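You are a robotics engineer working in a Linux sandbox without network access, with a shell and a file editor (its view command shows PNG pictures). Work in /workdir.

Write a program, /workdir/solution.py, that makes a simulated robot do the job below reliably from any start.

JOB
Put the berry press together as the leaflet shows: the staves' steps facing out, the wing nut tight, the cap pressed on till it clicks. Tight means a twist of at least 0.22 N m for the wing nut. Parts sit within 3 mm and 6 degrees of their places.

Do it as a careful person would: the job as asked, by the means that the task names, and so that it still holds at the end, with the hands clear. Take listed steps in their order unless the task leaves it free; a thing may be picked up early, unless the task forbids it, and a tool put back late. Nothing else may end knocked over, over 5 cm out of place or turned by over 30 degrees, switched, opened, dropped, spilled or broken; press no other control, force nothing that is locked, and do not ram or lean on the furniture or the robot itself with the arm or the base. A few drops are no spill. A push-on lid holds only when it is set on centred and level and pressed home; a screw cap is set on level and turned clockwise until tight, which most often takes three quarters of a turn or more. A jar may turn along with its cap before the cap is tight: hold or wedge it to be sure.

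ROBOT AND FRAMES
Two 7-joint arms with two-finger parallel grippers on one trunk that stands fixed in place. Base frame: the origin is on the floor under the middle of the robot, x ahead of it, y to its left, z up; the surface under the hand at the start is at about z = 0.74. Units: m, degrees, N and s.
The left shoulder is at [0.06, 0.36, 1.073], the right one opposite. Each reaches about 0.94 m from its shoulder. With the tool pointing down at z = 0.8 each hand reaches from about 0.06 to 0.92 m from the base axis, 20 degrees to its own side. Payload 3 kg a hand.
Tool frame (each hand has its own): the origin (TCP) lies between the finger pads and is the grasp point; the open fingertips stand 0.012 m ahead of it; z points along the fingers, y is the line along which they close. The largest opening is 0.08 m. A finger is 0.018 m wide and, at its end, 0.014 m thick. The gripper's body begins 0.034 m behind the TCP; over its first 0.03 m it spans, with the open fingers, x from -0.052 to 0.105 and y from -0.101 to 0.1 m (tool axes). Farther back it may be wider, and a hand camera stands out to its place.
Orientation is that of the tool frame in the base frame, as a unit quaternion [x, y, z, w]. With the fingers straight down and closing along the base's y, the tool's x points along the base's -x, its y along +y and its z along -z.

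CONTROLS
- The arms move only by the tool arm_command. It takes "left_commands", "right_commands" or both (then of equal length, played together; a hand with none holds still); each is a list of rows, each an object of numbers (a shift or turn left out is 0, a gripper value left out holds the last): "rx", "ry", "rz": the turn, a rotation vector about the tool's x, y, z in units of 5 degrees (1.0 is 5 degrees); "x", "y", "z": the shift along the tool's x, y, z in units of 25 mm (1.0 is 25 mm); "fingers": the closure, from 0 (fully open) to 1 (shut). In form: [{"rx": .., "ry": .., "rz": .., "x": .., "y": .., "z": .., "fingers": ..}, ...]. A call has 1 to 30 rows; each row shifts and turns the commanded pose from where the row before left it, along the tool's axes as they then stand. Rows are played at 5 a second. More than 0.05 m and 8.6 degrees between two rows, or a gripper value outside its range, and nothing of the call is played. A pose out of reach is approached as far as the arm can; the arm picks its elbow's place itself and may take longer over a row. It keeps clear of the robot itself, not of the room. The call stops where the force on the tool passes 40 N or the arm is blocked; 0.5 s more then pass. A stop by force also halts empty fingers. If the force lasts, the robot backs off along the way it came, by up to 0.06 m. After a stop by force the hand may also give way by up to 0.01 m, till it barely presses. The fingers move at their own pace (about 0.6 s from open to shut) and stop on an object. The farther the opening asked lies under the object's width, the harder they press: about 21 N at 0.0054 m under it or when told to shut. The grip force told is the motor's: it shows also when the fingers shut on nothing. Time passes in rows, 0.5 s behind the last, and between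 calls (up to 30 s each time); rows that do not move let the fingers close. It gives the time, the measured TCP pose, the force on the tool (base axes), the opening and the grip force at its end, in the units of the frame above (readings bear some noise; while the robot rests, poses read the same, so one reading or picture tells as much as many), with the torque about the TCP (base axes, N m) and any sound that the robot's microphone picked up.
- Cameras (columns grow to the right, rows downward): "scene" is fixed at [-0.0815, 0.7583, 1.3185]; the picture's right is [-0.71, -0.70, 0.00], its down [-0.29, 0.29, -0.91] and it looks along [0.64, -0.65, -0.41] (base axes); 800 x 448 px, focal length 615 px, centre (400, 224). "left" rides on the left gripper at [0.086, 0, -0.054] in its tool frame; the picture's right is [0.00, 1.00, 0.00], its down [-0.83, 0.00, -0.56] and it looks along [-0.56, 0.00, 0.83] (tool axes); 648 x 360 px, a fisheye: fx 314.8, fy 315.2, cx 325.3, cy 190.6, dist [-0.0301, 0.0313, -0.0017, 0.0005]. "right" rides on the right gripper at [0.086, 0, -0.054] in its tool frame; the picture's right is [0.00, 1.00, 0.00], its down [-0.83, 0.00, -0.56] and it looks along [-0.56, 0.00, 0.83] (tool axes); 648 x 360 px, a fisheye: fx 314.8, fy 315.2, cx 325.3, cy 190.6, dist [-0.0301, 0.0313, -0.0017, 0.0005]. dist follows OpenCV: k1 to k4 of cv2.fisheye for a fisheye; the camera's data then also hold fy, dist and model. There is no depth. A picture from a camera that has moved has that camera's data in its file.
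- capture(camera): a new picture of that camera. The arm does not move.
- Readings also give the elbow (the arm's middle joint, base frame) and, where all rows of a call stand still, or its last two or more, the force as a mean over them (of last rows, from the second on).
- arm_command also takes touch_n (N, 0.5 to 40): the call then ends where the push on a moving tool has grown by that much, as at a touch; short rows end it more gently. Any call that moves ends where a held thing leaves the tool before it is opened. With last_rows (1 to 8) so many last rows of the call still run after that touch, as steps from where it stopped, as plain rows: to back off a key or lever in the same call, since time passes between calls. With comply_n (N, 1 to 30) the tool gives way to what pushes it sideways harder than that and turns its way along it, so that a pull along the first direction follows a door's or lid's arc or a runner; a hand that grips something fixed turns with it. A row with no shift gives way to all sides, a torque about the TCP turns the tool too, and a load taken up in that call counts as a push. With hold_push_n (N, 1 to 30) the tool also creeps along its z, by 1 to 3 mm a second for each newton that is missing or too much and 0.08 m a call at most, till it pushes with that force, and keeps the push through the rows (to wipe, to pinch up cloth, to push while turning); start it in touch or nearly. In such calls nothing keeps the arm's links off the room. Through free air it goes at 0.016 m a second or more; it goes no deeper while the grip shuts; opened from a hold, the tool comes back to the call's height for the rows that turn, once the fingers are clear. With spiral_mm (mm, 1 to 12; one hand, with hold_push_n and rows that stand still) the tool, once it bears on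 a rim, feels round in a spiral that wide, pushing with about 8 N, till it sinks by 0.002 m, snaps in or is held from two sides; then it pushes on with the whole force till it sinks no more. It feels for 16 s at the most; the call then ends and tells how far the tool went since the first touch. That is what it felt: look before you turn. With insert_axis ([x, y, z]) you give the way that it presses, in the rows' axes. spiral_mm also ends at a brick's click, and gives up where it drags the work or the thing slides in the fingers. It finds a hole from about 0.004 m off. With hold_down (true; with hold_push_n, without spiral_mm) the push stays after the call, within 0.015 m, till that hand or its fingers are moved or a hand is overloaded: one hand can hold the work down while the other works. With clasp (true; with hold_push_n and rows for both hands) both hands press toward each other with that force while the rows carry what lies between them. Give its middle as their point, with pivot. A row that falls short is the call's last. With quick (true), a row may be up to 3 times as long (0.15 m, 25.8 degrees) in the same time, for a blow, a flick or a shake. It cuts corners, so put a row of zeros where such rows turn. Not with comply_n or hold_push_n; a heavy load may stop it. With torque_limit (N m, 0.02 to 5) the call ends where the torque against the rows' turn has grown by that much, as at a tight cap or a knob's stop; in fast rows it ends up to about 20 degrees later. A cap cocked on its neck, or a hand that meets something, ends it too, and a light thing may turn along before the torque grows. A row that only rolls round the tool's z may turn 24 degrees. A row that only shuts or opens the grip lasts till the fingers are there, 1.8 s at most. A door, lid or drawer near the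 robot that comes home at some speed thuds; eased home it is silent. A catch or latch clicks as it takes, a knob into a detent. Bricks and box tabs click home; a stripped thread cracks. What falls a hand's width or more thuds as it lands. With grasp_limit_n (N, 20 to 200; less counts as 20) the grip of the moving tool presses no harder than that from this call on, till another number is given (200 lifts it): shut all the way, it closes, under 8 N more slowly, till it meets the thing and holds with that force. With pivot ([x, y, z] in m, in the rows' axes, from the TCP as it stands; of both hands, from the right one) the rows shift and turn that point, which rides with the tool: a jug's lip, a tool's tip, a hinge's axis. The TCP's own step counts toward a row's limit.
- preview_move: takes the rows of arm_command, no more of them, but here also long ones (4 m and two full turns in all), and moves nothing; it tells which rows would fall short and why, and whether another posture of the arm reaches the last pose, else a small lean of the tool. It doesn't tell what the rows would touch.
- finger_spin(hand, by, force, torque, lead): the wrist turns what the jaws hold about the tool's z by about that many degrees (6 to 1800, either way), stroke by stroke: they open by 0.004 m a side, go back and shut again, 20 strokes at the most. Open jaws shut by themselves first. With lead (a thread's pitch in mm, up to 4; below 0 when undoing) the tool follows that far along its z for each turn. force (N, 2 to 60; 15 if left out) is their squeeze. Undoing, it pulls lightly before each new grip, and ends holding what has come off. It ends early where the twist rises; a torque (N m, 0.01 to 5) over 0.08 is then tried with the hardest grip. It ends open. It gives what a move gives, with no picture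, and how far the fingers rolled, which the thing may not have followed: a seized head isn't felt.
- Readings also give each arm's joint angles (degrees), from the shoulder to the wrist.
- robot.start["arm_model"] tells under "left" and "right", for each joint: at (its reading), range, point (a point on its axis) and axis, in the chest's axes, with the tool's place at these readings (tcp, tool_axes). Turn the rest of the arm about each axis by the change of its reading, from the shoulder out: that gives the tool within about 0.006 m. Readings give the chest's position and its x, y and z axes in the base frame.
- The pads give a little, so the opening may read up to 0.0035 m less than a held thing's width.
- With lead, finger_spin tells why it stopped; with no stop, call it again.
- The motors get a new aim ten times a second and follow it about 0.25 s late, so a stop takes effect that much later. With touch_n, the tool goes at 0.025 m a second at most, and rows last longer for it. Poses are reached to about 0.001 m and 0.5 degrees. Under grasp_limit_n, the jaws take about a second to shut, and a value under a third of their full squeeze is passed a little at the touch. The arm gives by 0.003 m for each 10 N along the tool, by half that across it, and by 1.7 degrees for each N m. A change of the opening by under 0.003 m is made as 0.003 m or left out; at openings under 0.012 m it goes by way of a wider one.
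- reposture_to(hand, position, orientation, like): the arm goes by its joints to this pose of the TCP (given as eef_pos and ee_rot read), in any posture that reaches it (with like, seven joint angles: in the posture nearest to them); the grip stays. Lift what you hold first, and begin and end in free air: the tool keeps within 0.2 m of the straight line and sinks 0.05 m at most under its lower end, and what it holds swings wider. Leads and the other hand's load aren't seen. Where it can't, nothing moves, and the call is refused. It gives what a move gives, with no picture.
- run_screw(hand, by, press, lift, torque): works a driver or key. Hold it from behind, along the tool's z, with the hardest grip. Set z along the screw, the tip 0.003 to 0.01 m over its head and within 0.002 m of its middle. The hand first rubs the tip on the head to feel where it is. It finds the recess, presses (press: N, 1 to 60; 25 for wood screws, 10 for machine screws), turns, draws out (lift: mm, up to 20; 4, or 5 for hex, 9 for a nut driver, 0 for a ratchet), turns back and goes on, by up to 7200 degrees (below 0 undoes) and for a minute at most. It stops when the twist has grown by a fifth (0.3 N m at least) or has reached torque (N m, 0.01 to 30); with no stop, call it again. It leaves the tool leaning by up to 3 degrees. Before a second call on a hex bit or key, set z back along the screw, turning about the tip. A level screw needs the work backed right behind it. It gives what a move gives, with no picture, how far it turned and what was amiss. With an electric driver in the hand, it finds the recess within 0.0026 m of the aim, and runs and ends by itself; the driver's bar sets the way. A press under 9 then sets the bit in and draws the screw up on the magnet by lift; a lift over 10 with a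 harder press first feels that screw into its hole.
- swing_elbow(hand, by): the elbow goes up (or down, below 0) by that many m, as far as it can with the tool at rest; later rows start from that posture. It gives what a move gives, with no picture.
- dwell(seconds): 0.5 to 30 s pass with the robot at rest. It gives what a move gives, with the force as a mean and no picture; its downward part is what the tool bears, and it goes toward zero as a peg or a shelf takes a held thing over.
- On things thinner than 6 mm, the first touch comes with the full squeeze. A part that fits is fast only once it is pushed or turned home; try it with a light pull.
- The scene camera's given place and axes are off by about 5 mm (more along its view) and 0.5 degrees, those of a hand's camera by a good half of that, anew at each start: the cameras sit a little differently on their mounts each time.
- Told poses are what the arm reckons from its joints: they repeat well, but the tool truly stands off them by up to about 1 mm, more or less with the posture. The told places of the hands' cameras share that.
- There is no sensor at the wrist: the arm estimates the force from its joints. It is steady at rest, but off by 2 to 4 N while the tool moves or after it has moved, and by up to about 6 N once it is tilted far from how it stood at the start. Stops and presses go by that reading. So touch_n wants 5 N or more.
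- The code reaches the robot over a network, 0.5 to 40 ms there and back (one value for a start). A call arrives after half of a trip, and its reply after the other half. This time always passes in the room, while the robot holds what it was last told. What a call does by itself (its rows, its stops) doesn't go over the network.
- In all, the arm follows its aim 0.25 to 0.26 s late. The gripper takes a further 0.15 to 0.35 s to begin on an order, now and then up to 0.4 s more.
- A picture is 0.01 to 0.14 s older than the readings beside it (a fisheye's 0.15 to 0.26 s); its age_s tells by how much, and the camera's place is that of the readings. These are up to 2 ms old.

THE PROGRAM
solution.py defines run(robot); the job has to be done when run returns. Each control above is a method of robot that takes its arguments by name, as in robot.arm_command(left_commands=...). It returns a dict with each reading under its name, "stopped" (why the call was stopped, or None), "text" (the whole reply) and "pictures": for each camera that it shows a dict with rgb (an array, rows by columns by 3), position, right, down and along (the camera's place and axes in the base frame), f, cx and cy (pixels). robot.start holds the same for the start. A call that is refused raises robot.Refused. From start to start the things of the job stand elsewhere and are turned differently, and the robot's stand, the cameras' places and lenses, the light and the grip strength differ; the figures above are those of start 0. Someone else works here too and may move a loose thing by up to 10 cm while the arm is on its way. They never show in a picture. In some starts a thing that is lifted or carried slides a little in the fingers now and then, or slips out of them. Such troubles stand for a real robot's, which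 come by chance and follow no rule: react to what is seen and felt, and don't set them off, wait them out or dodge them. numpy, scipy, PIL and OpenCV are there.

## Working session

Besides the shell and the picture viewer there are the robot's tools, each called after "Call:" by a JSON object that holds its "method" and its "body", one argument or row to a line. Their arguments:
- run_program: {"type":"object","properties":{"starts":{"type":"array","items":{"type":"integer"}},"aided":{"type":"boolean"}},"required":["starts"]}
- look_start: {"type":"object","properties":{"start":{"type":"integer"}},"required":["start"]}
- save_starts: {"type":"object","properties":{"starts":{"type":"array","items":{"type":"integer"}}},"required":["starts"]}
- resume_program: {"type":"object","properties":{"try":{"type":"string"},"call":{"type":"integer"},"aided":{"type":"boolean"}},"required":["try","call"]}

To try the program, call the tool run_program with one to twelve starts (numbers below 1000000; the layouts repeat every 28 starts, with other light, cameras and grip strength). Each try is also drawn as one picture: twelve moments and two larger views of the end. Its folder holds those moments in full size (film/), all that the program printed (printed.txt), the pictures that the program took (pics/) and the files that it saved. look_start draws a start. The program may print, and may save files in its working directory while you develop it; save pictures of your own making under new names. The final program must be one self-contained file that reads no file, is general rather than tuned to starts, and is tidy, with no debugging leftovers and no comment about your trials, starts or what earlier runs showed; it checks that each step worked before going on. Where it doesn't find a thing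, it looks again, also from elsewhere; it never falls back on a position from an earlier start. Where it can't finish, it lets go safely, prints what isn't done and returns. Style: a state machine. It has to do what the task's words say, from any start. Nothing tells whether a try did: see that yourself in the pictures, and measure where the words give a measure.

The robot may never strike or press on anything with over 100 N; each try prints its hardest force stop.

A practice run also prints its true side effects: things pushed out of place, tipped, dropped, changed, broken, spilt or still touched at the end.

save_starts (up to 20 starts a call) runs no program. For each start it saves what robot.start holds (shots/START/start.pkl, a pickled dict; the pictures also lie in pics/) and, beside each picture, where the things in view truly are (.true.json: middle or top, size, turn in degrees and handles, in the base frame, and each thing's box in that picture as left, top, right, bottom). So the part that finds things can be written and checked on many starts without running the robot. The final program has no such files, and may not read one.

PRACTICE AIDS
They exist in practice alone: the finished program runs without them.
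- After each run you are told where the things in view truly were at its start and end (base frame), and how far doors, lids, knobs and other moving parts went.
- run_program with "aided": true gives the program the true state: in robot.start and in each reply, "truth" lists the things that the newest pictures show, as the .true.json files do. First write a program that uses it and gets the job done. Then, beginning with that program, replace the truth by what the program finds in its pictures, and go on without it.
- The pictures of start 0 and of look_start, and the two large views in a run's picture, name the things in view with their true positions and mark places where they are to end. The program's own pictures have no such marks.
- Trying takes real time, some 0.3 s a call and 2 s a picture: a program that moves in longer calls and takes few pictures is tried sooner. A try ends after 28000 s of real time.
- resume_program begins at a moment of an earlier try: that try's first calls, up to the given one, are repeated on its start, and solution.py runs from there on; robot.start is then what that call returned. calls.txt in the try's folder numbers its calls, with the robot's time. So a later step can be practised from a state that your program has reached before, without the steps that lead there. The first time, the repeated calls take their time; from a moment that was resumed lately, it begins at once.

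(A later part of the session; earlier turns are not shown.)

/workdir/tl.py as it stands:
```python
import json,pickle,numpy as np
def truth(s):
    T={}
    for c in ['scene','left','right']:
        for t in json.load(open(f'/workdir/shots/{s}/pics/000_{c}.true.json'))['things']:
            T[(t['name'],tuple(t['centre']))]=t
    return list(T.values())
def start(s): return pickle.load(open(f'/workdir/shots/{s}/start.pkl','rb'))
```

View /workdir/pics/ml0.png

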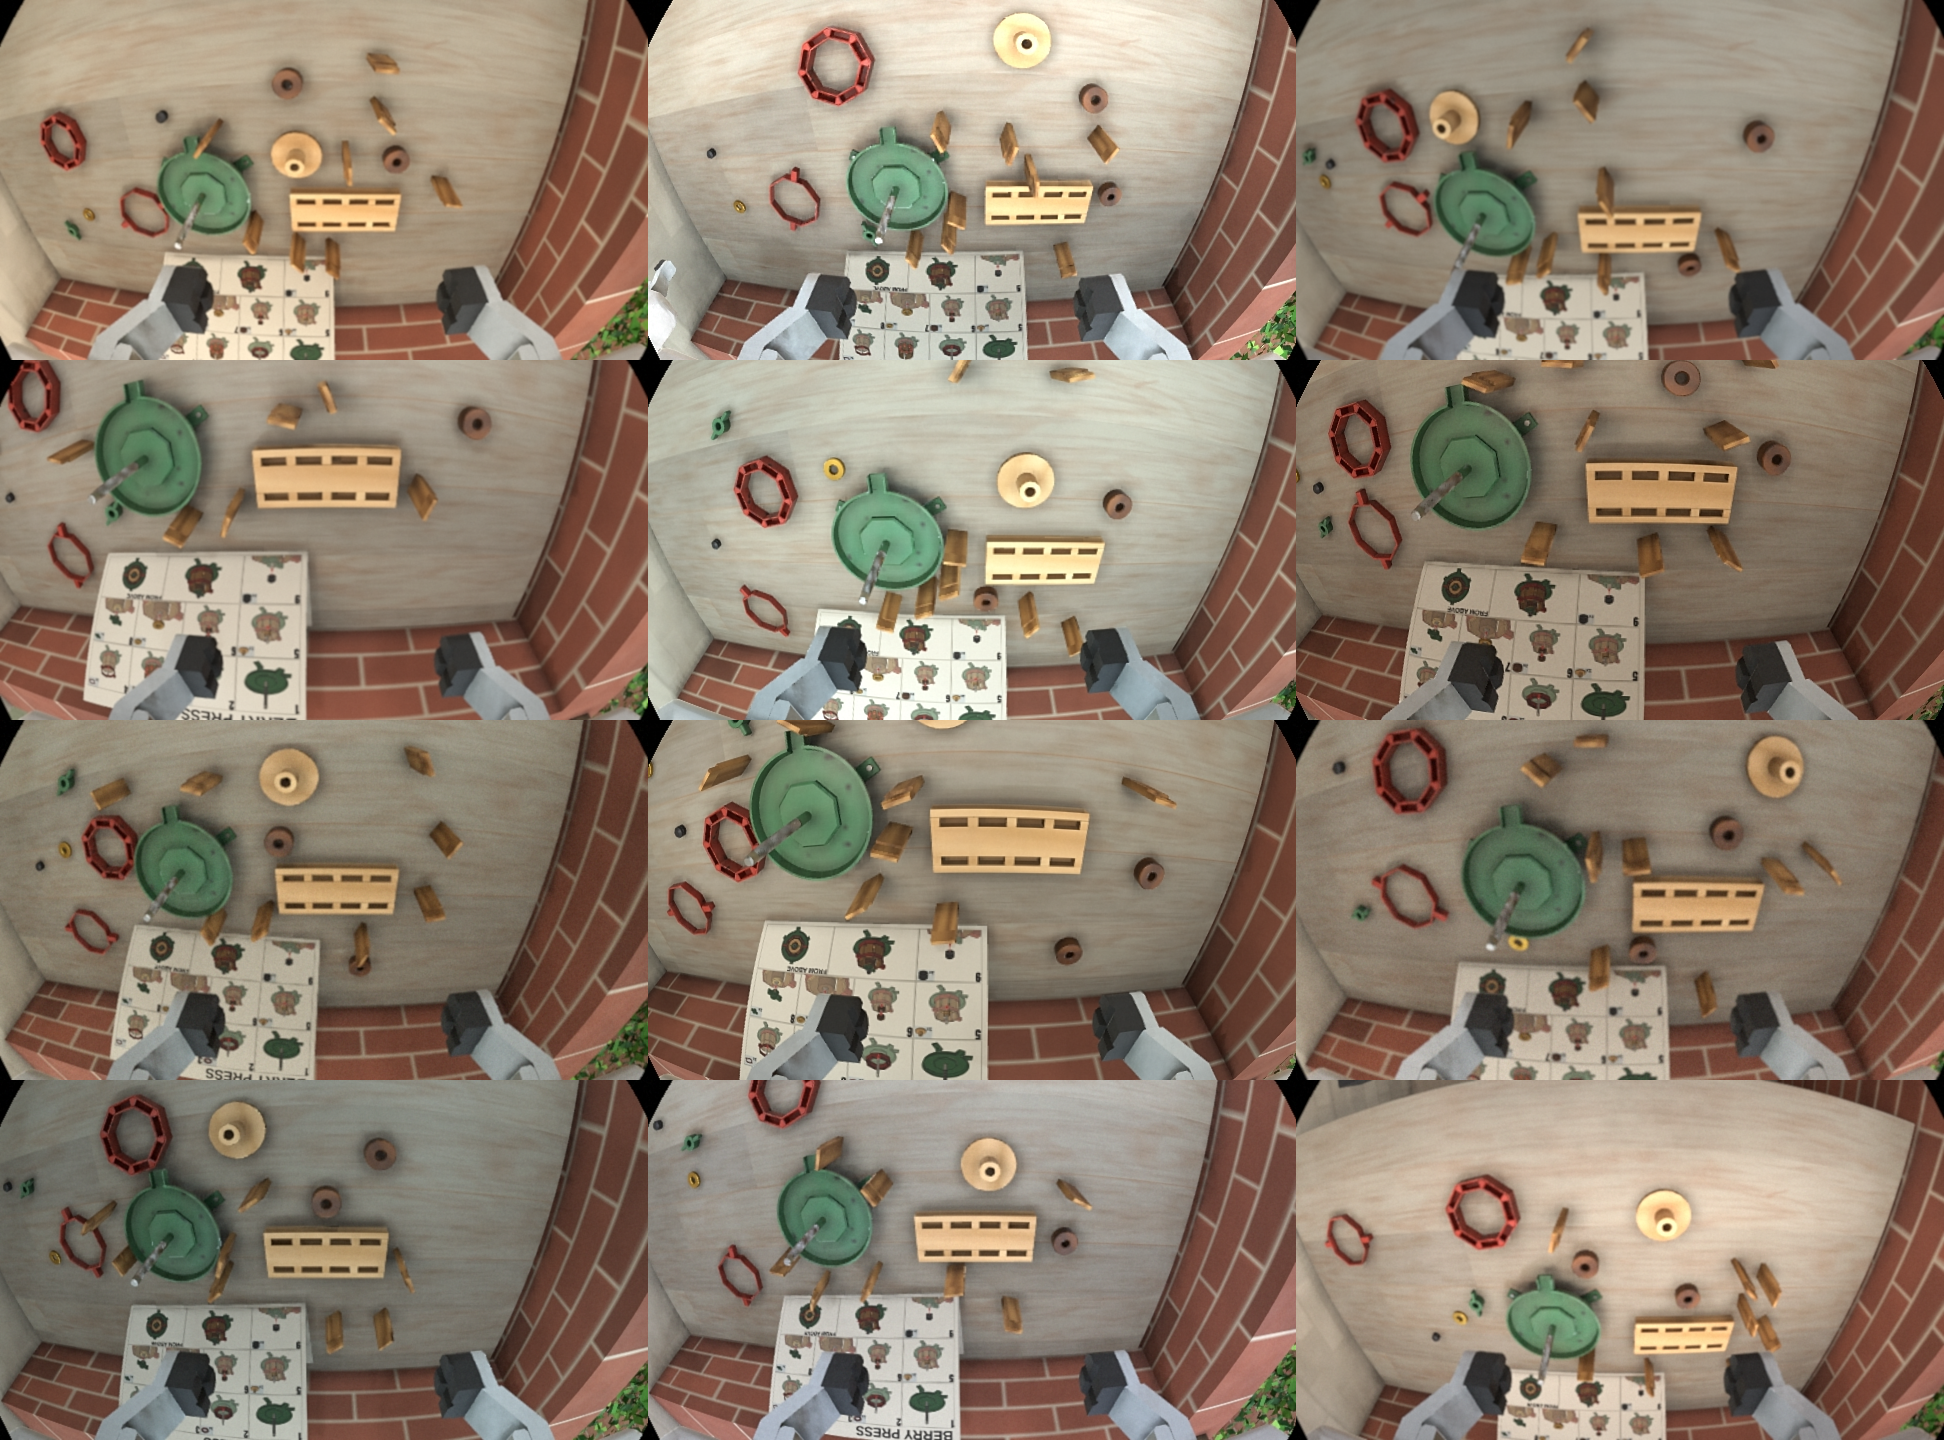

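```bash
cd /workdir; cat > solution.py <<'E'
import numpy as np, time, os, sys, pickle
from scipy.spatial.transform import Rotation as Rot
DOWN=np.diag([-1.,1,-1])
def Rz(a): return Rot.from_euler('z',a,degrees=True).as_matrix()
def Ry(a): return Rot.from_euler('y',a,degrees=True).as_matrix()
def run(robot):
    print(os.getcwd(), os.listdir('.'), os.path.exists('/workdir/tl.py'), os.cpu_count(), [a for a in dir(robot) if a[0]!='_'])
    st={'r':robot.start}
    print(robot.start.get('truth'))
    def pose(h): r=st['r']; return np.array(r[h+'_eef_pos']),Rot.from_quat(r[h+'_ee_rot']).as_matrix()
    def move(h,p,R):
        p0,R0=pose(h); p=np.array(p)
        rv=Rot.from_matrix(R0.T@R).as_rotvec()
        n=int(max(1,np.ceil(np.linalg.norm(p-p0)/0.04),np.ceil(np.degrees(np.linalg.norm(rv))/8)))
        rows=[]
        for i in range(n):
            Ri=R0@Rot.from_rotvec(rv*i/n).as_matrix()
            d=Ri.T@(p-p0)/n/0.025; w=np.degrees(rv)/n/5
            rows.append(dict(x=d[0],y=d[1],z=d[2],rx=w[0],ry=w[1],rz=w[2]))
        t=time.time()
        r=robot.arm_command(**{h+'_commands':[{k:float(v) for k,v in x.items()} for x in rows]}); st['r']=r
        p1,R1=pose(h)
        print('move',n,round(time.time()-t,2),r['clock'],r['stopped'],(p1-p).round(4),np.degrees(Rot.from_matrix(R.T@R1).as_rotvec()).round(2),list(r['pictures']))
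        return r
    def cap(h):
        t=time.time(); r=robot.capture(camera=h); print('cap',round(time.time()-t,2),list(r.keys()),r.get('clock')); 
        if h+'_eef_pos' in r: st['r']=r; print(pose(h)[0])
        return r
    r=move('right',[0.5,-0.35,1.15],DOWN); print(r['text'])
    # leaflet
    move('left',[0.72,0.12,1.1],DOWN@Ry(-20)); r=cap('left'); print(r['text'])
    move('left',[0.84,0.12,1.03],Ry(-25)@DOWN); cap('left')
    move('left',[0.84,0.0,1.03],Ry(-25)@DOWN); cap('left')
    move('left',[0.65,0.0,1.0],DOWN); cap('left')
    move('left',[0.45,0.36,1.0],DOWN)
    move('left',[0.44,0.362,0.86],DOWN); cap('left')
    move('left',[0.44,0.362,0.86],Rz(80)@DOWN); cap('left')
    print(robot.preview_move(left_commands=[dict(rz=30)])['text'])
    print(robot.preview_move(left_commands=[dict(x=-20)]))
    move('left',[0.44,0.362,1.1],DOWN)
    move('right',[0.56,-0.305,0.82],DOWN); cap('right')
    move('right',[0.63,-0.305,0.84],Ry(30)@DOWN); cap('right')
    move('right',[0.63,-0.305,0.95],DOWN)
    move('right',[0.756,-0.15,0.95],DOWN)
    move('right',[0.756,-0.15,0.87],DOWN); cap('right')
    move('right',[0.8,-0.38,0.87],DOWN)
    move('right',[0.826,-0.42,0.79],DOWN); cap('right')
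    move('right',[0.772,-0.328,0.79],DOWN); cap('right')
    move('right',[0.772,-0.328,1.0],DOWN)
    move('right',[0.65,-0.02,1.0],DOWN); cap('right')
E
```

```text
(no output)
```

Call:
{"method": "run_program", "body": {
  "starts": [0],
  "aided": true
}}

```text
start 0: the program ran to its end; ended at 35 s after 33 calls; force stops 0; side effects: none; picture: runs/004_start0/film.png
truly, at the start (base frame, m): socket ring middle [0.56, -0.305, 0.752], turned -166.0 degrees; oak stave middle [0.667, 0.504, 0.787], turned -9.0 degrees; oak stave middle [0.522, 0.37, 0.787], turned 137.0 degrees; oak stave middle [0.607, 0.316, 0.787], turned -87.0 degrees; oak stave middle [0.44, 0.362, 0.787], turned 178.0 degrees; oak stave middle [0.762, 0.141, 0.787], turned 115.0 degrees; oak stave middle [0.82, 0.226, 0.787], turned -51.0 degrees; oak stave middle [0.558, 0.087, 0.787], turned -135.0 degrees; oak stave middle [0.833, 0.298, 0.787], turned 135.0 degrees; top hoop middle [0.756, -0.132, 0.749], turned -64.0 degrees; pressing plate middle [0.616, 0.23, 0.766], turned -90.0 degrees; spacer block middle [0.483, 0.221, 0.752], turned -73.0 degrees; spacer block middle [0.621, 0.408, 0.752], turned 150.0 degrees; thrust washer middle [0.772, -0.328, 0.744], turned -21.0 degrees; wing nut middle [0.826, -0.42, 0.75], turned -157.0 degrees; spindle cap middle [0.53, -0.018, 0.749], turned -145.0 degrees
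truly, at the end (base frame, m): socket ring middle [0.56, -0.305, 0.752], turned -166.0 degrees; oak stave middle [0.667, 0.504, 0.787], turned -9.0 degrees; oak stave middle [0.522, 0.37, 0.787], turned 137.0 degrees; oak stave middle [0.607, 0.316, 0.787], turned -87.0 degrees; oak stave middle [0.44, 0.362, 0.787], turned 178.0 degrees; oak stave middle [0.762, 0.141, 0.787], turned 115.0 degrees; oak stave middle [0.82, 0.226, 0.787], turned -51.0 degrees; oak stave middle [0.558, 0.087, 0.787], turned -135.0 degrees; oak stave middle [0.833, 0.298, 0.787], turned 135.0 degrees; top hoop middle [0.756, -0.132, 0.749], turned -64.0 degrees; pressing plate middle [0.616, 0.23, 0.766], turned -90.0 degrees; spacer block middle [0.483, 0.221, 0.752], turned -73.0 degrees; spacer block middle [0.621, 0.408, 0.752], turned 150.0 degrees; thrust washer middle [0.772, -0.328, 0.744], turned -21.0 degrees; wing nut middle [0.826, -0.42, 0.75], turned -157.0 degrees; spindle cap middle [0.53, -0.018, 0.749], turned -145.0 degrees
': -51.0, 'tilt': 0, 'foot_top_z': [0.74, 0.835]}, {'name': 'oak stave', 'centre': [0.558, 0.087, 0.787], 'size': [0.011, 0.034, 0.095], 'yaw': -135.0, 'tilt': 0, 'foot_top_z': [0.74, 0.835]}, {'name': 'oak stave', 'centre': [0.833, 0.298, 0.787], 'size': [0.011, 0.034, 0.095], 'yaw': 135.0, 'tilt': 0, 'foot_top_z': [0.74, 0.835]}, {'name': 'top hoop', 'centre': [0.756, -0.132, 0.749], 'size': [0.177, 0.125, 0.018], 'yaw': -64.0, 'tilt': 0, 'foot_top_z': [0.74, 0.758]}, {'name': 'pressing plate', 'centre': [0.616, 0.23, 0.766], 'size': [0.09, 0.09, 0.052], 'yaw': -90.0, 'tilt': 0, 'foot_top_z': [0.74, 0.792]}, {'name': 'spacer block', 'centre': [0.483, 0.221, 0.752], 'size': [0.048, 0.048, 0.024], 'yaw': -73.0, 'tilt': 0, 'foot_top_z': [0.74, 0.764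]}, {'name': 'spacer block', 'centre': [0.621, 0.408, 0.752], 'size': [0.048, 0.048, 0.024], 'yaw': 150.0, 'tilt': 0, 'foot_top_z': [0.74, 0.764]}, {'name': 'thrust washer', 'centre': [0.772, -0.328, 0.744], 'size': [0.038, 0.038, 0.008], 'yaw': -21.0, 'tilt': 0, 'foot_top_z': [0.74, 0.748]}, {'name': 'wing nut', 'centre': [0.826, -0.42, 0.75], 'size': [0.068, 0.032, 0.02], 'yaw': -157.0, 'tilt': 0, 'foot_top_z': [0.74, 0.76]}, {'name': 'spindle cap', 'centre': [0.53, -0.018, 0.749], 'size': [0.022, 0.022, 0.018], 'yaw': -145.0, 'tilt': 0, 'foot_top_z': [0.74, 0.758]}], 'pictures': {}}
move 11 1.43 17.8 None [-0.001   0.0001 -0.0004] [ 0.   -0.34  0.46] []
move 9 1.47 20.2 None [-0.0007 -0.0002 -0.0002] [0.   0.11 0.  ] []
cap 0.64 ['stopped', 'text', 'taken', 'truth', 'pictures'] None
move 4 0.72 21.6 None [0.0005 0.     0.001 ] [ 0.06  0.02 -0.22] []
cap 0.62 ['stopped', 'text', 'taken', 'truth', 'pictures'] None
move 4 0.71 22.9 None [-0.001  -0.0002 -0.001 ] [ 0.   -0.11  0.23] []
move 6 1.0 24.6 None [0.0006 0.0004 0.0004] [0.11 0.   0.23] []
move 3 0.56 25.7 None [ 0.     -0.0005  0.0004] [ 0.   -0.11 -0.34] []
cap 0.64 ['stopped', 'text', 'taken', 'truth', 'pictures'] None
move 6 0.86 27.4 None [-0.0002  0.0008 -0.0011] [-0.23  0.11  0.  ] []
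move 3 0.64 28.6 None [-0.0002 -0.0015 -0.0003] [0.34 0.11 0.11] []
cap 0.82 ['stopped', 'text', 'taken', 'truth', 'pictures'] None
move 3 0.93 30.5 None [-0.0003  0.      0.0007] [-0.11  0.11  0.11] []
cap 0.67 ['stopped', 'text', 'taken', 'truth', 'pictures'] None
move 6 1.38 33.0 None [-0.0005  0.0008  0.    ] [-0.11 -0.11  0.11] []
move 9 1.3 35.3 None [-0.0011 -0.0014 -0.0009] [ 0.11 -0.23 -0.23] []
cap 0.72 ['stopped', 'text', 'taken', 'truth', 'pictures'] None
```

```bash
cd /workdir/runs/004_start0; ls -R . | head -80; cut -c1-700 printed.txt | head -90; cat calls.txt | cut -c1-200 | head
```

```text
.:
calls.txt
film
film.png
pics
printed.txt
solution.py

./film:
00_0s.png
01_5s.png
02_5s.png
03_11s.png
04_18s.png
05_18s.png
06_23s.png
07_23s.png
08_29s.png
09_35s.png
10_35s.png
11_35s.png

./pics:
000_left.json
000_left.png
000_right.json
000_right.png
000_scene.json
000_scene.png
003_left.json
003_left.png
006_left.json
006_left.png
008_left.json
008_left.png
010_left.json
010_left.png
014_left.json
014_left.png
016_left.json
016_left.png
022_right.json
022_right.png
024_right.json
024_right.png
029_right.json
029_right.png
033_right.json
033_right.png
035_right.json
035_right.png
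039_right.json
039_right.png
/workdir/runs/004_start0 ['.link', 'solution.py', 'printed.txt', 'pics'] True 2 ['Refused', 'start']
[{'name': 'socket ring', 'centre': [0.56, -0.305, 0.752], 'size': [0.129, 0.129, 0.024], 'yaw': -166.0, 'tilt': 0, 'foot_top_z': [0.74, 0.764]}, {'name': 'oak stave', 'centre': [0.667, 0.504, 0.787], 'size': [0.011, 0.034, 0.095], 'yaw': -9.0, 'tilt': 0, 'foot_top_z': [0.74, 0.835]}, {'name': 'oak stave', 'centre': [0.522, 0.37, 0.787], 'size': [0.011, 0.034, 0.095], 'yaw': 137.0, 'tilt': 0, 'foot_top_z': [0.74, 0.835]}, {'name': 'oak stave', 'centre': [0.607, 0.316, 0.787], 'size': [0.011, 0.034, 0.095], 'yaw': -87.0, 'tilt': 0, 'foot_top_z': [0.74, 0.835]}, {'name': 'oak stave', 'centre': [0.44, 0.362, 0.787], 'size': [0.011, 0.034, 0.095], 'yaw': 178.0, 'tilt': 0, 'foot_top_z': [0.74, 0.8
move 6 1.0 1.7 None [ 0.      0.0005 -0.001 ] [-0.23  0.    0.  ] []
clock: 1.7
left_eef_pos: [0.4375, 0.2795, 1.1873]
left_ee_rot: [0.001, 1.0, 0.0, 0.0]
left_wrist_force: [1.8, -0.5, 1.2]
left_torque: [0.11, 0.08, 0.1]
left_opening: 0.08
left_grasp_force: 0.1
left_joint angles: [4.6, -31.7, 5.9, 132.3, 3.2, 79.3, 9.0]
left_elbow: [-0.0369, 0.359, 1.3851]
right_eef_pos: [0.5, -0.3495, 1.149]
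right_ee_rot: [0.0, 1.0, 0.002, 0.0]
right_wrist_force: [0.0, -1.8, 1.1]
right_torque: [0.13, 0.02, -0.04]
right_opening: 0.08
right_grasp_force: 0.0
right_joint angles: [9.1, -21.6, -6.8, 129.6, -2.5, 71.8, 3.5]
right_elbow: [0.0219, -0.3759, 1.397]
right joints allow a turn about the tool's z of: [120.0, -260.0]
chest position: [0.0, 0.0004, 1.0731]
chest axes: [[1.0, -0.0001, -0.0002], [0.0001, 1.0, -0.0002], [0.0002, 0.0002, 1.0]]
move 9 1.27 4.0 None [-0.0006  0.0002  0.0005] [0.   0.19 0.  ] []
cap 0.75 ['stopped', 'text', 'taken', 'truth', 'pictures'] None
taken
move 4 0.8 5.3 None [0.     0.0004 0.0006] [ 0.11 -0.07 -0.02] []
cap 0.8 ['stopped', 'text', 'taken', 'truth', 'pictures'] None
move 4 0.94 6.8 None [ 0.0002 -0.0007 -0.0012] [-0.11 -0.18  0.02] []
cap 0.63 ['stopped', 'text', 'taken', 'truth', 'pictures'] None
move 5 0.93 8.3 None [-0.0002 -0.0005 -0.0003] [ 0.11 -0.34  0.  ] []
cap 0.62 ['stopped', 'text', 'taken', 'truth', 'pictures'] None
move 11 1.44 11.1 None [-0.0007  0.0003  0.0032] [0.   0.11 0.  ] []
move 4 1.08 12.3 None [-0.0005  0.0004 -0.0002] [-0.23  0.46  0.  ] []
cap 0.68 ['stopped', 'text', 'taken', 'truth', 'pictures'] None
move 11 1.49 15.1 None [ 0.0001 -0.0002 -0.0002] [ 0.09  0.07 -0.34] []
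cap 0.64 ['stopped', 'text', 'taken', 'truth', 'pictures'] None
every row is in reach
{'stopped': None, 'text': 'every row is in reach', 'every row is in reach': '', 'truth': [{'name': 'socket ring', 'centre': [0.56, -0.305, 0.752], 'size': [0.129, 0.129, 0.024], 'yaw': -166.0, 'tilt': 0, 'foot_top_z': [0.74, 0.764]}, {'name': 'oak stave', 'centre': [0.667, 0.504, 0.787], 'size': [0.011, 0.034, 0.095], 'yaw': -9.0, 'tilt': 0, 'foot_top_z': [0.74, 0.835]}, {'name': 'oak stave', 'centre': [0.522, 0.37, 0.787], 'size': [0.011, 0.034, 0.095], 'yaw': 137.0, 'tilt': 0, 'foot_top_z': [0.74, 0.835]}, {'name': 'oak stave', 'centre': [0.607, 0.316, 0.787], 'size': [0.011, 0.034, 0.095], 'yaw': -87.0, 'tilt': 0, 'foot_top_z': [0.74, 0.835]}, {'name': 'oak stave', 'centre': [0.44, 0.362,
move 11 1.43 17.8 None [-0.001   0.0001 -0.0004] [ 0.   -0.34  0.46] []
move 9 1.47 20.2 None [-0.0007 -0.0002 -0.0002] [0.   0.11 0.  ] []
cap 0.64 ['stopped', 'text', 'taken', 'truth', 'pictures'] None
move 4 0.72 21.6 None [0.0005 0.     0.001 ] [ 0.06  0.02 -0.22] []
cap 0.62 ['stopped', 'text', 'taken', 'truth', 'pictures'] None
move 4 0.71 22.9 None [-0.001  -0.0002 -0.001 ] [ 0.   -0.11  0.23] []
move 6 1.0 24.6 None [0.0006 0.0004 0.0004] [0.11 0.   0.23] []
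move 3 0.56 25.7 None [ 0.     -0.0005  0.0004] [ 0.   -0.11 -0.34] []
cap 0.64 ['stopped', 'text', 'taken', 'truth', 'pictures'] None
move 6 0.86 27.4 None [-0.0002  0.0008 -0.0011] [-0.23  0.11  0.  ] []
move 3 0.64 28.6 None [-0.0002 -0.0015 -0.0003] [0.34 0.11 0.11] []
cap 0.82 ['stopped', 'text', 'taken', 'truth', 'pictures'] None
move 3 0.93 30.5 None [-0.0003  0.      0.0007] [-0.11  0.11  0.11] []
cap 0.67 ['stopped', 'text', 'taken', 'truth', 'pictures'] None
move 6 1.38 33.0 None [-0.0005  0.0008  0.    ] [-0.11 -0.11  0.11] []
move 9 1.3 35.3 None [-0.0011 -0.0014 -0.0009] [ 0.11 -0.23 -0.23] []
cap 0.72 ['stopped', 'text', 'taken', 'truth', 'pictures'] None
1 1.7 s arm_command
2 4.0 s arm_command
3 4.0 s capture
4 5.3 s arm_command
5 5.3 s capture
6 6.8 s arm_command
7 6.8 s capture
8 8.3 s arm_command
9 8.3 s capture
10 11.1 s arm_command
```

View /workdir/runs/004_start0/film.png

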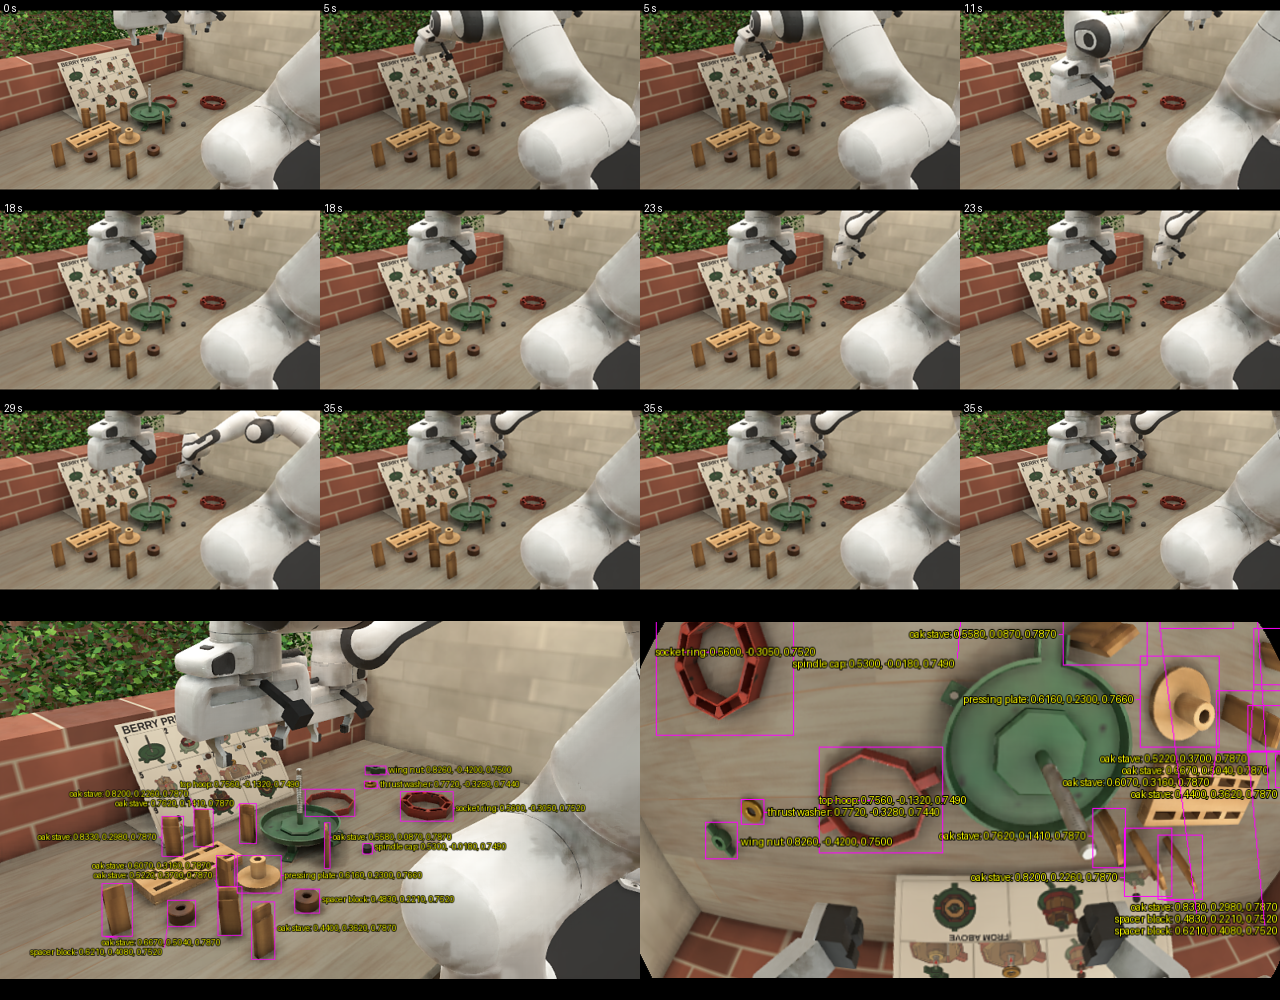

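```bash
cd /workdir; cat > mont.py <<'E'
import sys
from PIL import Image, ImageDraw
def mont(files,out,cols=2,scale=1.5,rot=False,crop=None):
    ims=[Image.open(f).convert('RGB') if isinstance(f,str) else Image.fromarray(f) for f in files]
    if crop: ims=[m.crop(crop) for m in ims]
    if rot: ims=[m.rotate(180) for m in ims]
    ims=[m.resize((int(m.width*scale),int(m.height*scale)),Image.BICUBIC) for m in ims]
    w=max(m.width for m in ims);h=max(m.height for m in ims)
    W=Image.new('RGB',(w*cols,h*((len(ims)+cols-1)//cols)))
    for i,m in enumerate(ims):
        if isinstance(files[i],str): ImageDraw.Draw(m).text((3,3),'/'.join(files[i].split('/')[-3:]),fill=(255,255,0))
        W.paste(m,((i%cols)*w,(i//cols)*h))
    W.save(out)
if __name__=='__main__':
    mont(sys.argv[4:],sys.argv[1],int(sys.argv[2]),float(sys.argv[3]))
E
python3 -c "
from mont import *
d='runs/004_start0/pics/'
mont([d+'006_left.png',d+'008_left.png'],'pics/a.png',1,2.4,True)
mont([d+'014_left.png',d+'016_left.png',d+'022_right.png',d+'024_right.png'],'pics/b.png',2,1.5)
mont([d+'029_right.png',d+'033_right.png',d+'035_right.png',d+'010_left.png'],'pics/c.png',2,1.5)
"
```

```text
(no output)
```

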